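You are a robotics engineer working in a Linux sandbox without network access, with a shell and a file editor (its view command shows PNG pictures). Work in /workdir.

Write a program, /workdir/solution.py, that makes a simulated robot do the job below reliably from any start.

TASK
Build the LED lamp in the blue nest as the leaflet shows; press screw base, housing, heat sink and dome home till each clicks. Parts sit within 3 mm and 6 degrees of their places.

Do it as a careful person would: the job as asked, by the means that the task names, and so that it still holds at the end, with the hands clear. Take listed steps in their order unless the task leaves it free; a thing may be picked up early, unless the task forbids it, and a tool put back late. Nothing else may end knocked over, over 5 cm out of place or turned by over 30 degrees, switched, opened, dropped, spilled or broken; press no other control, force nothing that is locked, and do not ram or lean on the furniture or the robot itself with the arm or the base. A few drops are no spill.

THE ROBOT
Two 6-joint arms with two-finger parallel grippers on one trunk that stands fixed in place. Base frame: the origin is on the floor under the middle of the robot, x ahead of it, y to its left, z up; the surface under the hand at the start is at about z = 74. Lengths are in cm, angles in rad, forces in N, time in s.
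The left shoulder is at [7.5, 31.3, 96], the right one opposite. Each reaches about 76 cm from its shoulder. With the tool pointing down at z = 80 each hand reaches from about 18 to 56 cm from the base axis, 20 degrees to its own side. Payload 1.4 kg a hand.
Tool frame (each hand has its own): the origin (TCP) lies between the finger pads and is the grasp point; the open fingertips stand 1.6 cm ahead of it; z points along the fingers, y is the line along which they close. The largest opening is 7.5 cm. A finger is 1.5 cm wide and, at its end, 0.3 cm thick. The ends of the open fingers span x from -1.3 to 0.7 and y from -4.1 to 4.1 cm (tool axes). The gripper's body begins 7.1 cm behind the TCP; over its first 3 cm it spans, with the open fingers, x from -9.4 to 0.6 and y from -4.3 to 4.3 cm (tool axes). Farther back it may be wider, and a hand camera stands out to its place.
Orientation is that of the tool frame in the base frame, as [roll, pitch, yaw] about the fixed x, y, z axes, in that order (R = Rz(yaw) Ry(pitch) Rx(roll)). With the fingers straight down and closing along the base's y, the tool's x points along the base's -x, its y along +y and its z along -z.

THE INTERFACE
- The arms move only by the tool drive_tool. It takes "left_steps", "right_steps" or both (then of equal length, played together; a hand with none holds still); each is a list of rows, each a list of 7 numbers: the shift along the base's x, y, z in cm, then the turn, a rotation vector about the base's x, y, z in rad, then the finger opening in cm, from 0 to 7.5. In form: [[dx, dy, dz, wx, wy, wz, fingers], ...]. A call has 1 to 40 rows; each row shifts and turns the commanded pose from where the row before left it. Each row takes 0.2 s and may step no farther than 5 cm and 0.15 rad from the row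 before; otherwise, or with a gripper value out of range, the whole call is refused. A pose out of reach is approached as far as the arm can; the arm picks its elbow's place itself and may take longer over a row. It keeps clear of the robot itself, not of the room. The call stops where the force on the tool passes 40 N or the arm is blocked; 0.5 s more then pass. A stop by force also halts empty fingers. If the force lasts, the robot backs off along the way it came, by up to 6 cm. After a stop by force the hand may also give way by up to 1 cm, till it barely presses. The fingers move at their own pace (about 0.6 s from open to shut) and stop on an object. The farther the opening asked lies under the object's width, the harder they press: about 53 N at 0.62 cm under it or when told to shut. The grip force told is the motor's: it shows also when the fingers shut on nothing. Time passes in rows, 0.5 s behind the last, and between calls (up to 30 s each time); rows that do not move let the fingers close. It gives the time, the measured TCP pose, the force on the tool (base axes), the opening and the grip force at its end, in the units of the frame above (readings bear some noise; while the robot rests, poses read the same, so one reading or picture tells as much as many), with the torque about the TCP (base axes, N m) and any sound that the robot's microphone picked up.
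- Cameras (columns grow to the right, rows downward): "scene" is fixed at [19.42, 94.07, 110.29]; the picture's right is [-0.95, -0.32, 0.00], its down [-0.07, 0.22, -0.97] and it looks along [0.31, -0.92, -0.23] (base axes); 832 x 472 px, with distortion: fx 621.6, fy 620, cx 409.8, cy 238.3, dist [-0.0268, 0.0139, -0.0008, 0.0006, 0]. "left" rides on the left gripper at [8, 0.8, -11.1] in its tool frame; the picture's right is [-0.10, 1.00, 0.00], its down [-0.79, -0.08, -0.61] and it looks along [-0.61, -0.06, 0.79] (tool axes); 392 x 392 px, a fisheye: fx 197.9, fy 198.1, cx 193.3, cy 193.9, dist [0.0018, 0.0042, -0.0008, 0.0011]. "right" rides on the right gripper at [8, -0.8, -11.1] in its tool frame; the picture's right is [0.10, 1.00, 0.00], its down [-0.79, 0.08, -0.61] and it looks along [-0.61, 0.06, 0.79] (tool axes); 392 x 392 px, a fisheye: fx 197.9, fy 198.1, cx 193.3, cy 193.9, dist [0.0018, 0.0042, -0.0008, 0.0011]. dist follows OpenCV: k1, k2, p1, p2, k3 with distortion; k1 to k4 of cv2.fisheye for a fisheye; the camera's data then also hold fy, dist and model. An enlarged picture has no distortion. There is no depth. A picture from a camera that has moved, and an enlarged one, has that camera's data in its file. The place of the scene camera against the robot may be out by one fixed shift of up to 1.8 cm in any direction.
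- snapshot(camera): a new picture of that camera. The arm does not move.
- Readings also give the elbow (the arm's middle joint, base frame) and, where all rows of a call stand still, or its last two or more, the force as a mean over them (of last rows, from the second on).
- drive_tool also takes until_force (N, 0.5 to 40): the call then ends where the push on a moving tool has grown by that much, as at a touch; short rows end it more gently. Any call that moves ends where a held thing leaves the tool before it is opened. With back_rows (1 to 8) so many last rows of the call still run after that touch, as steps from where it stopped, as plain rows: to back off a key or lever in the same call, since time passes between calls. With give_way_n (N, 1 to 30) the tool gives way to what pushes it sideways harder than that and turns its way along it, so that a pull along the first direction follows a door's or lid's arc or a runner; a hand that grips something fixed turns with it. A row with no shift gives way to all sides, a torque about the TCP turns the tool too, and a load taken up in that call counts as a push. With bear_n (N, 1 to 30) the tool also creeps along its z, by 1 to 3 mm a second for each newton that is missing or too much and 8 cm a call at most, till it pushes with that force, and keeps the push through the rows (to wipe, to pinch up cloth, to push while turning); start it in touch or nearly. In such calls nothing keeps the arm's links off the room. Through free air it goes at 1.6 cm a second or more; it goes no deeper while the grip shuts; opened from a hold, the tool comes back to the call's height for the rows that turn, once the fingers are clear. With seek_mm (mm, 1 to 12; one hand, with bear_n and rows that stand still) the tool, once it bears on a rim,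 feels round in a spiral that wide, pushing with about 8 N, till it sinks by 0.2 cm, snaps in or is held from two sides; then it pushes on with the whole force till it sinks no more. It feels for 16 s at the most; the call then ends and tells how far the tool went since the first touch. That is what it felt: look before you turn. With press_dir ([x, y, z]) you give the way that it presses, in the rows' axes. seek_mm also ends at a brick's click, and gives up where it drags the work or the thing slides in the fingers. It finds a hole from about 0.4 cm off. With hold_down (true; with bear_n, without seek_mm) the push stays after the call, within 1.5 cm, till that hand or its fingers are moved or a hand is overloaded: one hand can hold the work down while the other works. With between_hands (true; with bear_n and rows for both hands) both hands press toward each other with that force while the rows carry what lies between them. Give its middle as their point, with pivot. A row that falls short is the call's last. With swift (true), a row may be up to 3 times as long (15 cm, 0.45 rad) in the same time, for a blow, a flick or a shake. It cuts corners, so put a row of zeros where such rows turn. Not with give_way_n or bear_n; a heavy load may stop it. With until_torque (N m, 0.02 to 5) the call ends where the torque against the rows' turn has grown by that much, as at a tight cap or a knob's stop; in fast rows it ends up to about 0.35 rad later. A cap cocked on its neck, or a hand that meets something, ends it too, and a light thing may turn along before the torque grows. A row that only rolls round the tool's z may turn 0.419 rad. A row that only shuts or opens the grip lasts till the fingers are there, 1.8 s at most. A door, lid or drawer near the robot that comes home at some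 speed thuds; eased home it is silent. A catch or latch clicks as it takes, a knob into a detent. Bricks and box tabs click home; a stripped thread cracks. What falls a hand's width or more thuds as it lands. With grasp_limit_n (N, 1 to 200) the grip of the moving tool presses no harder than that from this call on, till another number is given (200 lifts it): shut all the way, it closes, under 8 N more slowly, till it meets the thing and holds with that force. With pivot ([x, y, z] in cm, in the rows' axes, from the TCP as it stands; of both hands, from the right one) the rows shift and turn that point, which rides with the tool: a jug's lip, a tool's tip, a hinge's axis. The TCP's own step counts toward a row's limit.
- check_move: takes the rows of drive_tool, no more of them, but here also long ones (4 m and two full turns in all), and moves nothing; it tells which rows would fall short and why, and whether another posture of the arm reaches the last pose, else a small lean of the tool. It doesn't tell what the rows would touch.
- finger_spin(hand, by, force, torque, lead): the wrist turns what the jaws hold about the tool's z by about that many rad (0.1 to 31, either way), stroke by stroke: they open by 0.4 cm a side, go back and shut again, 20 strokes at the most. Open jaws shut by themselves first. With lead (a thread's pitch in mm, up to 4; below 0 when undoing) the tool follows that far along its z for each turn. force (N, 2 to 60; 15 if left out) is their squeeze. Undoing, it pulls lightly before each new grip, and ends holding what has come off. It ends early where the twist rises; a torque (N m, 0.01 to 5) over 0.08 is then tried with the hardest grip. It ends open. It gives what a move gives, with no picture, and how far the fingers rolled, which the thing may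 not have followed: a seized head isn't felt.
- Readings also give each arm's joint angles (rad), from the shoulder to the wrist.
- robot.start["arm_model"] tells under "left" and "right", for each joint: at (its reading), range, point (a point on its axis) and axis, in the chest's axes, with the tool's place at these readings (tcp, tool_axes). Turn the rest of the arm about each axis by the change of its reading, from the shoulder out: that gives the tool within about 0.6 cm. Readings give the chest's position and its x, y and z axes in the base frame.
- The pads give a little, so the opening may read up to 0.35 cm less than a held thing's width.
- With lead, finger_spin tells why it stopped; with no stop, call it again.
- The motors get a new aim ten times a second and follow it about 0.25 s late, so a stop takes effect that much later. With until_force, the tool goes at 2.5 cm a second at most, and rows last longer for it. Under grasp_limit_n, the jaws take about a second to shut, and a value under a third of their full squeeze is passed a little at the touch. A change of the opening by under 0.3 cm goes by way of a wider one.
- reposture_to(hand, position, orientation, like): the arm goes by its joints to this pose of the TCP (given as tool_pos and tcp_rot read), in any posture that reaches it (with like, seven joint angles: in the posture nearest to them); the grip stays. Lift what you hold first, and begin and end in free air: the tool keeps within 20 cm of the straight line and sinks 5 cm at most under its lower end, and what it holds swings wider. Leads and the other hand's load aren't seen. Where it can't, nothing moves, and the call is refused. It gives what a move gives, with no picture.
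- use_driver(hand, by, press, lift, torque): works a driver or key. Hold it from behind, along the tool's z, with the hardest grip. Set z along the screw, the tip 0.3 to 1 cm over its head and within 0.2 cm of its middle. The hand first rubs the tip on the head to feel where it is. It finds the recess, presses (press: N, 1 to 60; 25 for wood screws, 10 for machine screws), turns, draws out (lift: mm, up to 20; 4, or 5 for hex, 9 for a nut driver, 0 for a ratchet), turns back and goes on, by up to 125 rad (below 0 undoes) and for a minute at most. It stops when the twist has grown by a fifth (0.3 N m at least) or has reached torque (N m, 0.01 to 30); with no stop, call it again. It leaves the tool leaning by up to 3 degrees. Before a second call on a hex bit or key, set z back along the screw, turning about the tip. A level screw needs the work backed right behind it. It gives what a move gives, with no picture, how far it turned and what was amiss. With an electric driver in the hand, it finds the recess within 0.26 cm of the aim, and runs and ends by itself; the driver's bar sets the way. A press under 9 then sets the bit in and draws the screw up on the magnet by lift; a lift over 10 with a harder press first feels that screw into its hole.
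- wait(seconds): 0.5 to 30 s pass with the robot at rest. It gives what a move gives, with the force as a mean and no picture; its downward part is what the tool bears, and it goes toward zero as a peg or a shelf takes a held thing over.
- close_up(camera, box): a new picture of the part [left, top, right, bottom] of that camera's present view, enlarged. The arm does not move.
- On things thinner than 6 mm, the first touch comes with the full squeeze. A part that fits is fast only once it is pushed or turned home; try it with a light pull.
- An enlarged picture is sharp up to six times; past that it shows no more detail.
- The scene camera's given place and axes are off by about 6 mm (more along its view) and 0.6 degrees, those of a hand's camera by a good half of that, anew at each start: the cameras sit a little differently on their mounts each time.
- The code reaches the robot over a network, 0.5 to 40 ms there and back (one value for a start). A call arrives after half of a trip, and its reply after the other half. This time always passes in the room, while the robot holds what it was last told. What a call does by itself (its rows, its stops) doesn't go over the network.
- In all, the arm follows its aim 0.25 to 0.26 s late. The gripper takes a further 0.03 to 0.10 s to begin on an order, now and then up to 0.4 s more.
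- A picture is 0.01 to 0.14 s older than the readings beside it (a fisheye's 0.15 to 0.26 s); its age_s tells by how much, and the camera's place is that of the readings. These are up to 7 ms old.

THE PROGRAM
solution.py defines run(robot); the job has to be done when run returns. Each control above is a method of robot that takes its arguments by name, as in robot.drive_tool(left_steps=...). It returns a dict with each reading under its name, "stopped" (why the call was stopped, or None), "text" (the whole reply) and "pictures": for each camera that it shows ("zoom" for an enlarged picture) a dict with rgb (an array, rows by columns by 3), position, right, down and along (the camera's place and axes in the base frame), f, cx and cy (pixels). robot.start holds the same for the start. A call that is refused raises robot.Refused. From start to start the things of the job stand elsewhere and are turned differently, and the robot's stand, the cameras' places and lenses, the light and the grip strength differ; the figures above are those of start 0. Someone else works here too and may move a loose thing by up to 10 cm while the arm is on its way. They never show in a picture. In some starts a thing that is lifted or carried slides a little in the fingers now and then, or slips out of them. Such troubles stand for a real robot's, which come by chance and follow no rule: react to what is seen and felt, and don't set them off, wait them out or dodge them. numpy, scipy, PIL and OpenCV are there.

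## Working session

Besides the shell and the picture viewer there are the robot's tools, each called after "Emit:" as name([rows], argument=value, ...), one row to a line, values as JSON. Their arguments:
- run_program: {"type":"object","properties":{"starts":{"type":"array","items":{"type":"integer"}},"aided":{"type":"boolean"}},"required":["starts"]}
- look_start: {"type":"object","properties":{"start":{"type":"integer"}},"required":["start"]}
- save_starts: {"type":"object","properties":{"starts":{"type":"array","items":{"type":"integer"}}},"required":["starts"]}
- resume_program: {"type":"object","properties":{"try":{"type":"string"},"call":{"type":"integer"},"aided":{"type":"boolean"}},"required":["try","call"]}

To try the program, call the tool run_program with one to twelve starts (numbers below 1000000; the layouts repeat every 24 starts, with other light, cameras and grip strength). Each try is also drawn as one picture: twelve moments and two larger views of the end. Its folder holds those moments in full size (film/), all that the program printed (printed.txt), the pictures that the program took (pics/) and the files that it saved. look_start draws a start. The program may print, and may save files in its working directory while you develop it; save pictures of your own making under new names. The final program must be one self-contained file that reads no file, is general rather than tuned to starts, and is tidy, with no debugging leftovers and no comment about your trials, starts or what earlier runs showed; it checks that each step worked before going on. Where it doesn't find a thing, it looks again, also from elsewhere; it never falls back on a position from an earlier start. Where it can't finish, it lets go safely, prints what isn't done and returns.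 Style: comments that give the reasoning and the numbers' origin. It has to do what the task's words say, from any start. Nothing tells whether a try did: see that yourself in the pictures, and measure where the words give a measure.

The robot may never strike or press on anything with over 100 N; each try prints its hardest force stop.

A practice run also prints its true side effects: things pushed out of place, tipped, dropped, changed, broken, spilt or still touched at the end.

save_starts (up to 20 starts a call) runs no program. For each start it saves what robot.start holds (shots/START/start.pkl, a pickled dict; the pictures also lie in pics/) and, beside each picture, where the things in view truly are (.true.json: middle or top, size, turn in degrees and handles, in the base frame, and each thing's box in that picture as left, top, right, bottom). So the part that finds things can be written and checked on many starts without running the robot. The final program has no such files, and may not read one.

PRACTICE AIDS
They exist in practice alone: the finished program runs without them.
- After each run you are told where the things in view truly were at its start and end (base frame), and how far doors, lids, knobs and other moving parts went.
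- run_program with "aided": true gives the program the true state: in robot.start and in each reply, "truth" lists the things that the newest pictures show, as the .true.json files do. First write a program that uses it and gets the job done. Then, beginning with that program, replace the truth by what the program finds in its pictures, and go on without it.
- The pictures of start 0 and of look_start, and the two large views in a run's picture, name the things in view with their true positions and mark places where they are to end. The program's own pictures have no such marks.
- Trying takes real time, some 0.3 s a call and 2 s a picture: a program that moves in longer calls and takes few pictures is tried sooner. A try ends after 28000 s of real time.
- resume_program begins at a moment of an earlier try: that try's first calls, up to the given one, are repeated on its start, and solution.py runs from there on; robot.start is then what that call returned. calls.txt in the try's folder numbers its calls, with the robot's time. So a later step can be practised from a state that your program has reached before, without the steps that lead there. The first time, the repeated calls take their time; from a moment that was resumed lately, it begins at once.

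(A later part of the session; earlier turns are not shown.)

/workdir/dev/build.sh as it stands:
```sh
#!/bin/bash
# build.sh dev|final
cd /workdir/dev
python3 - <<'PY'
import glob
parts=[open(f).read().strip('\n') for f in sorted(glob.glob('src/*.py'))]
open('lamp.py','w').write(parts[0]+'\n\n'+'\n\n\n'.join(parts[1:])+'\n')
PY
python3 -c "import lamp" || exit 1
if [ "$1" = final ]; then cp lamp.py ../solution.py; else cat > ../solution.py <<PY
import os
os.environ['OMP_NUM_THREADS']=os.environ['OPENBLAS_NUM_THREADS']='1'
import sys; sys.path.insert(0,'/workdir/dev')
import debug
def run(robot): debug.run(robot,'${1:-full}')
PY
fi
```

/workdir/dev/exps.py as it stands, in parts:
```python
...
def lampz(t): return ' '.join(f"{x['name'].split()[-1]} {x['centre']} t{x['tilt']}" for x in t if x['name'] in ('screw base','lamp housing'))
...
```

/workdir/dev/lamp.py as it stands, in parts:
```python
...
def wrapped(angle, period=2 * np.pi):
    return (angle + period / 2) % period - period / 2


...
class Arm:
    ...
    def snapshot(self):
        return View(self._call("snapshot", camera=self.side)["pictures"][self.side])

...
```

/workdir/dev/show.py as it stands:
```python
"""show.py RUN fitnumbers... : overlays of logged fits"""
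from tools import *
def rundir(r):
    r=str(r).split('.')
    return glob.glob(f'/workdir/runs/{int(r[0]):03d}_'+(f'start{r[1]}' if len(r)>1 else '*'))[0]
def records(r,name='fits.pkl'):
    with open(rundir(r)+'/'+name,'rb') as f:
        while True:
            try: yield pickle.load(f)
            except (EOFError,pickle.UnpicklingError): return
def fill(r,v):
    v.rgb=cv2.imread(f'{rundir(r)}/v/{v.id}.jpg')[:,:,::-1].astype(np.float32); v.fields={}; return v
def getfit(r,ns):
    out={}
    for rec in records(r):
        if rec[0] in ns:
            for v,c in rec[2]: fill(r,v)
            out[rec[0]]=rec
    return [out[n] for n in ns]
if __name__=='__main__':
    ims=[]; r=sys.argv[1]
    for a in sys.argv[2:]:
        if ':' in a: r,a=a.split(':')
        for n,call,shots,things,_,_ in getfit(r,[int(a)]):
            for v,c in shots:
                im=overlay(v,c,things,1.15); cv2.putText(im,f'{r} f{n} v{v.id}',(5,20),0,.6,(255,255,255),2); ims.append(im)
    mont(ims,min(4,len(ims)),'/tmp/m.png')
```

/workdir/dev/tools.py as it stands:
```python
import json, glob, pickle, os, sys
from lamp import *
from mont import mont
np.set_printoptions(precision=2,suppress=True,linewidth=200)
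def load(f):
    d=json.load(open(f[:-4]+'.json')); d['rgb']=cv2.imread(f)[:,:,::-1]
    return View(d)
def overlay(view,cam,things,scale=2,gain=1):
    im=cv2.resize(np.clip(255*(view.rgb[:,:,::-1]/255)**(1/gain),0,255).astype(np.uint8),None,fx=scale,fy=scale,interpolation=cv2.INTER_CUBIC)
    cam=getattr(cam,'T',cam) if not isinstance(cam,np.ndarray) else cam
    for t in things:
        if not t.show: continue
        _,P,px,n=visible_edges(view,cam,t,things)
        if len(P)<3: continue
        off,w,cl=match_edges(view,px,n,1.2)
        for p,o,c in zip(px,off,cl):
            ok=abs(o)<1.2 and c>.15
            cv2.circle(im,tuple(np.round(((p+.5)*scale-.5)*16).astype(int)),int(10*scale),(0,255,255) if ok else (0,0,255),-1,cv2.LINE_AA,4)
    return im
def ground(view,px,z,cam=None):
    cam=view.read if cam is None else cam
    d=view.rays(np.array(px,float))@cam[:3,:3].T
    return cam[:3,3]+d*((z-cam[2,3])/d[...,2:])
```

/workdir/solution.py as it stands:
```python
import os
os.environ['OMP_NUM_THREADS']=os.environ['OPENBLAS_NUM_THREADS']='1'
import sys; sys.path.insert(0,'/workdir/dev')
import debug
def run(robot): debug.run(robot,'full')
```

```bash
cd /workdir/dev; sed -n 95,125p exps.py; for r in 012 013 014; do echo == $r; head -30 ../runs/${r}_*/printed.txt | cut -c1-160; done
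```

```text
def pull(robot):
    side='left' if robot.start['left_opening']<7 else 'right'
    print(side,[t for t in robot.start['truth'] if t['name']=='screw base'])
    for d in [.4]*11+[-.4]*13:
        r=robot.drive_tool(**{side+'_steps':[[0,0,d/2,0,0,0,0]]*2})
        t=robot.snapshot(camera='scene')['truth']
        print(d,r[side+'_tool_pos'][2],r[side+'_contact_force'],r.get('heard',''),r['stopped'] or '',*[f"{x['name'].split()[-1]} {x['centre'][2]} t{x['tilt']} y{x['yaw']}" for x in t if abs(x['centre'][0]-46)+abs(x['centre'][1]+5)<2 and 'driver' not in x['name']])
def resnap(robot):
    side='left' if robot.start['left_opening']<7 else 'right'
    def do(name,rows,pic=True):
        r=robot.drive_tool(**{side+'_steps':[[float(x) for x in d]+[0,0,0,0] for d in rows]})
        t=robot.snapshot(camera='scene')['truth']
        print(name,r[side+'_contact_force'],r.get('heard',''),r['stopped'] or '',*[f"{x['centre']} t{x['tilt']}" for x in t if x['name']=='screw base'])
    def spiral(r):
        a=np.arange(33); p=np.c_[np.cos(a*np.pi/4),np.sin(a*np.pi/4),0*a]*(r*np.sin(a*np.pi/32))[:,None]
        return np.diff(p,axis=0)
    do('unload',[(0,0,.2)]*3); do('wiggle',spiral(.5))
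    do('press',[(0,0,-.2)]*6); do('wiggle',spiral(.5)); do('press',[(0,0,-.2)]*5); do('wiggle',spiral(.5)); do('unload',[(0,0,.2)]*11)
    for lift in (4,8,14):
        do(f'lift {lift}',[(0,0,.2)]*lift); do('down',[(0,0,-.2)]*(lift+5)); do('wiggle',spiral(.6)); do('press',[(0,0,-.2)]*5); do('wiggle',spiral(.6)); do('unload',[(0,0,.2)]*10)

def lampz(t): return ' '.join(f"{x['name'].split()[-1]} {x['centre']} t{x['tilt']}" for x in t if x['name'] in ('screw base','lamp housing'))
def hard(robot):
    side='left' if robot.start['left_opening']<7 else 'right'
    for n in (6,10,14,18,22,26,30,15,5,1):
        r=robot.drive_tool(**{side+'_steps':[[0]*7]*10},bear_n=n,press_dir=[0,0,-1],give_way_n=1)
        print(n,r[side+'_contact_force'],r.get('heard',''),r['stopped'] or '',lampz(robot.snapshot(camera='scene')['truth']))
    for d in [.4]*5:
        r=robot.drive_tool(**{side+'_steps':[[0,0,d/2,0,0,0,0]]*2})
        print(d,r[side+'_contact_force'],r.get('heard',''),r['stopped'] or '',lampz(robot.snapshot(camera='scene')['truth']))

== 012
real 307s cpu 1s done 0
== 013
right [{'name': 'screw base', 'centre': [46.1, -5.0, 77.3], 'size': [2.6, 2.6, 2.6], 'yaw': 154.0, 'tilt': 1, 'foot_top_z': [76.0, 78.6]}]
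0.4 82.45 [0.3, 1.0, 3.6]   base 77.3 t1 y154.0 housing 79.9 t1 y112.0
0.4 82.5 [-0.6, 0.3, 1.4]   base 77.3 t1 y154.0 housing 79.9 t1 y112.0
0.4 82.54 [-0.7, -0.1, -0.4]   base 77.3 t1 y154.0 housing 79.9 t1 y112.0
0.4 82.74 [-0.3, 0.9, -1.0]   base 77.5 t1 y154.0 housing 80.1 t1 y112.0
0.4 83.09 [0.2, 0.1, -2.0]   base 77.8 t1 y154.0 housing 80.4 t1 y112.0
0.4 83.44 [0.8, -0.2, -4.7]   base 78.2 t1 y154.0 housing 80.8 t1 y112.0
0.4 83.8 [-1.0, 0.0, -1.3]   base 78.6 t1 y154.0 housing 81.2 t1 y112.0
0.4 84.09 [0.3, 0.2, -1.0]   base 78.8 t1 y154.0 housing 81.5 t1 y112.0
0.4 84.42 [4.2, 3.4, -3.7]   base 79.2 t1 y154.0 housing 81.8 t1 y112.0
0.4 84.93 [2.8, -0.1, -0.9]   base 79.7 t1 y154.0 housing 82.3 t1 y112.0
0.4 85.38 [1.5, -0.4, -1.7]   base 80.1 t1 y154.0 housing 82.7 t1 y112.0
-0.4 85.31 [0.8, 0.3, 2.4]   base 80.1 t1 y154.0 housing 82.8 t1 y112.0
-0.4 85.19 [0.3, 0.2, 0.6]   base 80.0 t1 y154.0 housing 82.6 t1 y112.0
-0.4 84.86 [-0.1, 0.3, -0.2]   base 79.7 t1 y154.0 housing 82.3 t1 y112.0
-0.4 84.52 [-1.1, -0.7, -0.2]   base 79.3 t1 y154.0 housing 81.9 t1 y112.0
-0.4 84.27 [0.3, 0.2, 0.5]   base 79.1 t1 y154.0 housing 81.7 t1 y112.0
-0.4 83.69 [-0.2, -0.2, 0.5]   base 78.5 t1 y154.0 housing 81.1 t1 y112.0
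-0.4 83.3 [-3.3, -1.6, 0.5]   base 78.1 t1 y154.0 housing 80.8 t1 y112.0
-0.4 82.95 [0.6, 0.2, 0.4]   base 77.8 t1 y154.0 housing 80.4 t1 y112.0
-0.4 82.78 [-1.2, -0.1, 0.8]   base 77.6 t1 y154.0 housing 80.2 t1 y112.0
-0.4 82.53 [-0.7, 0.4, 2.1]   base 77.4 t1 y154.0 housing 80.0 t1 y112.0
-0.4 82.41 [-0.4, 0.3, 4.7]   base 77.3 t1 y154.0 housing 79.9 t1 y112.0
-0.4 82.38 [-2.1, -1.4, 5.1]   base 77.3 t1 y154.0 housing 79.9 t1 y112.0
-0.4 82.33 [-1.6, -0.4, 9.4]   base 77.3 t1 y154.0 housing 79.9 t1 y112.0
real 46s cpu 0s done 0
== 014
left [{'name': 'screw base', 'centre': [46.0, -5.0, 77.3], 'size': [2.6, 2.6, 2.6], 'yaw': 155.0, 'tilt': 0, 'foot_top_z': [76.0, 78.6]}]
0.4 79.65 [-2.5, 1.5, 1.8]   base 77.3 t0 y155.0
0.4 79.69 [0.6, 0.5, -0.7]   base 77.3 t0 y155.0
0.4 79.7 [-1.2, 1.8, -1.7]   base 77.3 t0 y155.0
0.4 79.72 [-0.5, 1.3, -3.8]   base 77.3 t0 y155.0
0.4 80.32 [0.7, 0.0, -1.7] pop  base 77.9 t0 y155.0
0.4 80.56 [-0.2, -0.3, -1.5]   base 78.2 t1 y155.0
0.4 80.97 [0.2, 0.2, -2.3]   base 78.5 t1 y155.0
0.4 81.44 [5.0, -3.8, -2.1]   base 79.0 t1 y155.0
0.4 81.81 [0.4, 0.4, -1.2]   base 79.4 t1 y155.0
0.4 82.22 [1.1, -1.0, -0.1]   base 79.8 t1 y155.0
0.4 82.71 [-0.7, -0.7, -0.8]   base 80.3 t1 y155.0
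-0.4 82.74 [4.0, -4.6, -0.6]   base 80.3 t1 y155.0
-0.4 82.5 [1.5, -0.3, -0.4]   base 80.1 t0 y155.0
-0.4 82.51 [-0.6, 0.4, 0.0]   base 80.1 t0 y155.0
-0.4 82.12 [-0.2, 1.0, 1.3]   base 79.8 t0 y155.0
-0.4 81.76 [1.0, 0.3, 0.9]   base 79.4 t0 y155.0
-0.4 81.28 [2.0, -0.6, 0.7]   base 78.9 t0 y155.0
-0.4 80.81 [-0.4, 0.3, 0.6]   base 78.4 t0 y155.0
-0.4 80.45 [2.0, -0.7, 1.1]   base 78.1 t0 y155.0
-0.4 80.2 [-0.1, 0.1, 0.9]   base 77.9 t0 y155.0
-0.4 80.07 [0.6, -0.6, 2.8]   base 77.7 t0 y155.0
-0.4 79.99 [-3.1, 3.7, 2.3]   base 77.7 t0 y155.0
-0.4 79.61 [-2.3, 2.8, 2.8] snap  base 77.3 t0 y155.0
-0.4 79.59 [-1.7, 3.0, 5.8]   base 77.3 t0 y155.0
real 36s cpu 0s done 0
```

```bash
cd /workdir/dev; cat >> exps.py <<'E'
def lateral(robot):
    side='left' if robot.start['left_opening']<7 else 'right'
    p0=np.array(robot.start[side+'_tool_pos']); sg=1 if side=='left' else -1
    b=np.arctan2(p0[1]-31.3*sg,p0[0]-7.5); t=np.array([-np.sin(b),np.cos(b),0])
    for k in range(16):
        r=robot.drive_tool(**{side+'_steps':[[*(0.05*t),0,0,0,0]]*2+[[0]*7]*2})
        print(k,np.array(r[side+'_tool_pos'])-p0,f"{np.dot(r[side+'_contact_force'],t):.1f}",r[side+'_contact_force'][2],r.get('heard',''),lampz(robot.snapshot(camera='scene')['truth']))
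        if r.get('heard'): break
E
./build.sh lateral
```

```text
(no output)
```

Emit:
resume_program(try="023_start35", call=135, aided=true)

```text
start 35: the program ran to its end; ended at 126 s after 8 calls; force stops 0; side effects: led housing is still touched; picture: runs/024_start35/film.png
truly, at the start (base frame, cm): driver sleeve middle [53.2, -33.8, 76.2], turned -72.0 degrees; driver board middle [35.1, 15.6, 77.7], turned -57.0 degrees; diode board middle [32.2, 19.9, 76.3], turned -57.0 degrees; screw base middle [31.0, -16.4, 75.3], turned -35.0 degrees; lamp housing middle [54.1, -25.9, 76.1], turned 111.0 degrees; heat sink middle [53.2, 6.9, 75.0], turned 127.0 degrees; diffuser dome middle [54.8, -11.8, 75.9], turned -88.0 degrees; parts holder middle [35.1, 15.6, 75.0], turned -57.0 degrees
truly, at the end (base frame, cm): driver sleeve middle [53.2, -33.8, 76.2], turned -72.0 degrees; driver board middle [35.1, 15.6, 77.7], turned -57.0 degrees; diode board middle [32.2, 19.9, 76.3], turned -57.0 degrees; screw base middle [46.0, -5.0, 77.3], turned -53.0 degrees; lamp housing middle [46.0, -5.0, 79.9], turned 139.0 degrees; heat sink middle [53.2, 6.9, 75.0], turned 127.0 degrees; diffuser dome middle [54.8, -11.8, 75.9], turned -88.0 degrees; parts holder middle [35.1, 15.6, 75.0], turned -57.0 degrees; leaflet middle [75.9, -3.2, 87.3], turned -92.0 degrees
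0 [-0.02  0.03 -0.01] 0.5 3.8  base [46.0, -5.0, 77.3] t0 housing [46.0, -5.0, 79.9] t0
1 [-0.05  0.06 -0.01] 0.8 3.4  base [46.0, -5.0, 77.3] t0 housing [46.0, -5.0, 79.9] t0
2 [-0.08  0.17 -0.02] -0.2 4.0  base [46.0, -5.0, 77.3] t0 housing [46.0, -5.0, 79.9] t0
3 [-0.12  0.20 -0.04] -0.0 2.4 pop base [46.0, -5.0, 77.3] t0 housing [46.0, -5.0, 79.9] t0
real 6s cpu 0s done 0 loose 0
```

```bash
cd /workdir/dev; cat > yaws.py <<'E'
from show import *
for d in sorted(glob.glob(f'/workdir/runs/{int(sys.argv[1]):03d}_*')):
    r=f'{sys.argv[1]}.{d.split("start")[1]}'
    if sys.argv[2:] and r.split('.')[1] not in sys.argv[2:]: continue
    ev=[(int(l[1:].split()[0]),l.split()[2][0]+':'+l.split()[3][:3]+l.split()[4][:2]) for l in open(d+'/log.txt') if 'RELEASE' in l or 'PICKED' in l][5:]
    ev+=[(int(l[1:].split()[0]),'PRESS') for l in open(d+'/log.txt') if 'PRESS ' in l]
    last=None; out=[]
    for n,call,shots,things,a,truth in records(r):
        y=[round(wrapped(truth[k]['yaw']-90,180)) for k in ('driver sleeve','driver board','diode board') if k in truth and np.hypot(*(np.array(truth[k]['centre'])-truth['screw base']['centre'])[:2])<1] if 'screw base' in truth else []
        while ev and ev[0][0]<call: out.append(ev.pop(0)[1])
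        if y and (last is None or len(y)!=len(last) or max(abs(np.array(y)-last))>1): out.append('/'.join(map(str,y))); last=y
    print(r,*out)
E
python3 yaws.py 23 26 29 30 33 34; python3 yaws.py 20 25 27
```

```text
23.26 -1 R:drisl P:dribo -2/0 0/0 R:dribo -7/-7 P:heasi R:heasi P:diobo -7/-7/-1 R:diobo P:difdo R:difdo PRESS
23.29 0 R:drisl P:dribo -1/1 1/0 R:dribo P:heasi R:heasi P:diobo 0/0/0 R:diobo P:difdo R:difdo PRESS 2/2/1 0/0/-1 -2/-2/-2
23.30 1 R:drisl P:dribo 1/1 R:dribo P:heasi R:heasi P:diobo 1/1/0 R:diobo P:difdo R:difdo PRESS
23.33 0 R:drisl P:dribo 0/0 0/-2 -1/0 R:dribo P:heasi 1/0 R:heasi P:diobo 1/1/0 R:diobo P:difdo R:difdo PRESS 0/-1/0
23.34 -2 0 R:drisl P:dribo 0/0 0/2 0/0 R:dribo P:heasi R:heasi P:diobo 0/0/1 R:diobo P:difdo R:difdo PRESS
20.25 -2 R:drisl P:dribo -2/0 0/0 R:dribo 2/4 P:heasi R:heasi P:diobo 3/4/3 R:diobo P:difdo R:difdo PRESS
20.27 1 R:drisl P:dribo 1/1 R:dribo 9/11 P:heasi R:heasi P:diobo 9/10/2 R:diobo P:difdo 9/9/4 R:difdo PRESS
```

```bash
cd /workdir/dev; cp -r src src_023; cp lamp.py lamp_023.py; cp debug.py debug_023.py; cat ed.py; grep -n "\.error\|\.seen\|\.matched\|\.force\b" src/*.py | cut -c1-140; cat summ.py
```

```text
def sub(f,a,b,end=None):
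    """replace a (or the stretch from a up to end; end='' means to the file's end) by b"""
    f='/workdir/dev/'+f; s=open(f).read(); assert s.count(a)==1,(s.count(a),a); i=s.index(a)
    j=i+len(a) if end is None else len(s) if end=='' else s.index(end,i+1)
    open(f,'w').write(s[:i]+b+s[j:])
V,S,A,F,J=('src/'+n+'.py' for n in ('1_vision','2_shapes','3_arm','4_find','5_job'))
src/1_vision.py:214:        self.seen = self.matched = 0
src/1_vision.py:215:        self.error = self.spread
src/1_vision.py:220:        return self.matched / max(self.seen, 20)
src/1_vision.py:338:            node.seen = node.matched = 0
src/1_vision.py:355:                    node.seen += len(points)
src/1_vision.py:356:                    node.matched += int(np.sum((np.abs(offset) < max(width, 0.035 * scale)) & (clear > 0.15)))
src/1_vision.py:367:            node.error = np.sqrt(np.diag(covariance))[slot[id(node)]]
src/5_job.py:375:        hidden = thing.seen < 40  # deep in the lamp; then it is taken to go with the hand
"""summ.py RUN [starts]: one line a start"""
import sys,glob,re,numpy as np
def vec(s): return np.array([float(x) for x in re.findall(r'-?\d+\.?\d*',s)])
for d in sorted(glob.glob(f'/workdir/runs/{int(sys.argv[1]):03d}_*'),key=lambda d:int(d.split('start')[1])):
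    if len(sys.argv)>2 and d.split('start')[1] not in sys.argv[2:]: continue
    out=[];ns=nm=nr=0;held=[];L=0;last=''
    for l in open(d+'/log.txt'):
        c=l.split()[0][1:] if l.strip() else ''
        if '] sight ' in l: ns+=1
        if '] ROUND' in l: nr+=1
        if '] TOOK' in l: held.append([]); on=True
        if '] RELEASE' in l: on=False
        if '] meas' in l:
            nm+=1; L=max(L,float(re.search(r' L([\d.]+)',l)[1]) if out else 0)
            if on: held[-1].append(vec(re.search(r'held \[(.*?)\]',l)[1]))
        if 'pop' in l: last+='P'
        if 'REPLY' in l and ' None ' not in l: out.append(f'<{c} STOP>')
        if '] INSPECT' in l:
            m=re.search(r'INSPECT (\w+) (\w+) (\w+) off\[(.*?)\] rot\[(.*?)\]',l); o=vec(m[4]); r=vec(m[5])
            j=max([np.linalg.norm(np.diff(h,axis=0),axis=1).max() for h in held if len(h)>1]+[0])
            out.append(f"{(m[1] if m[1]=='diode' else m[2])[:3]}{'' if m[3]=='True' else '!'+c} {ns}{'x%d'%nr if nr>1 else ''}/{nm}{last}"+(f' off{np.linalg.norm(o):.2f}' if np.linalg.norm(o)>.1 else '')+(f' rot{np.linalg.norm(r):.0f}' if np.linalg.norm(r)>2.5 else '')+(f' jump{j:.2f}' if j>.25 else '')+(f' L{L:.0f}' if L>2.5 else ''))
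            ns=nm=nr=0;held=[];L=0;last=''
        if '] PRESSED' in l: out.append('press'+('' if '[]' in l else '!'))
        if '] TROUBLE' in l: out.append(f'<{c} T>')
    print(d.split('start')[1],'; '.join(out))
```

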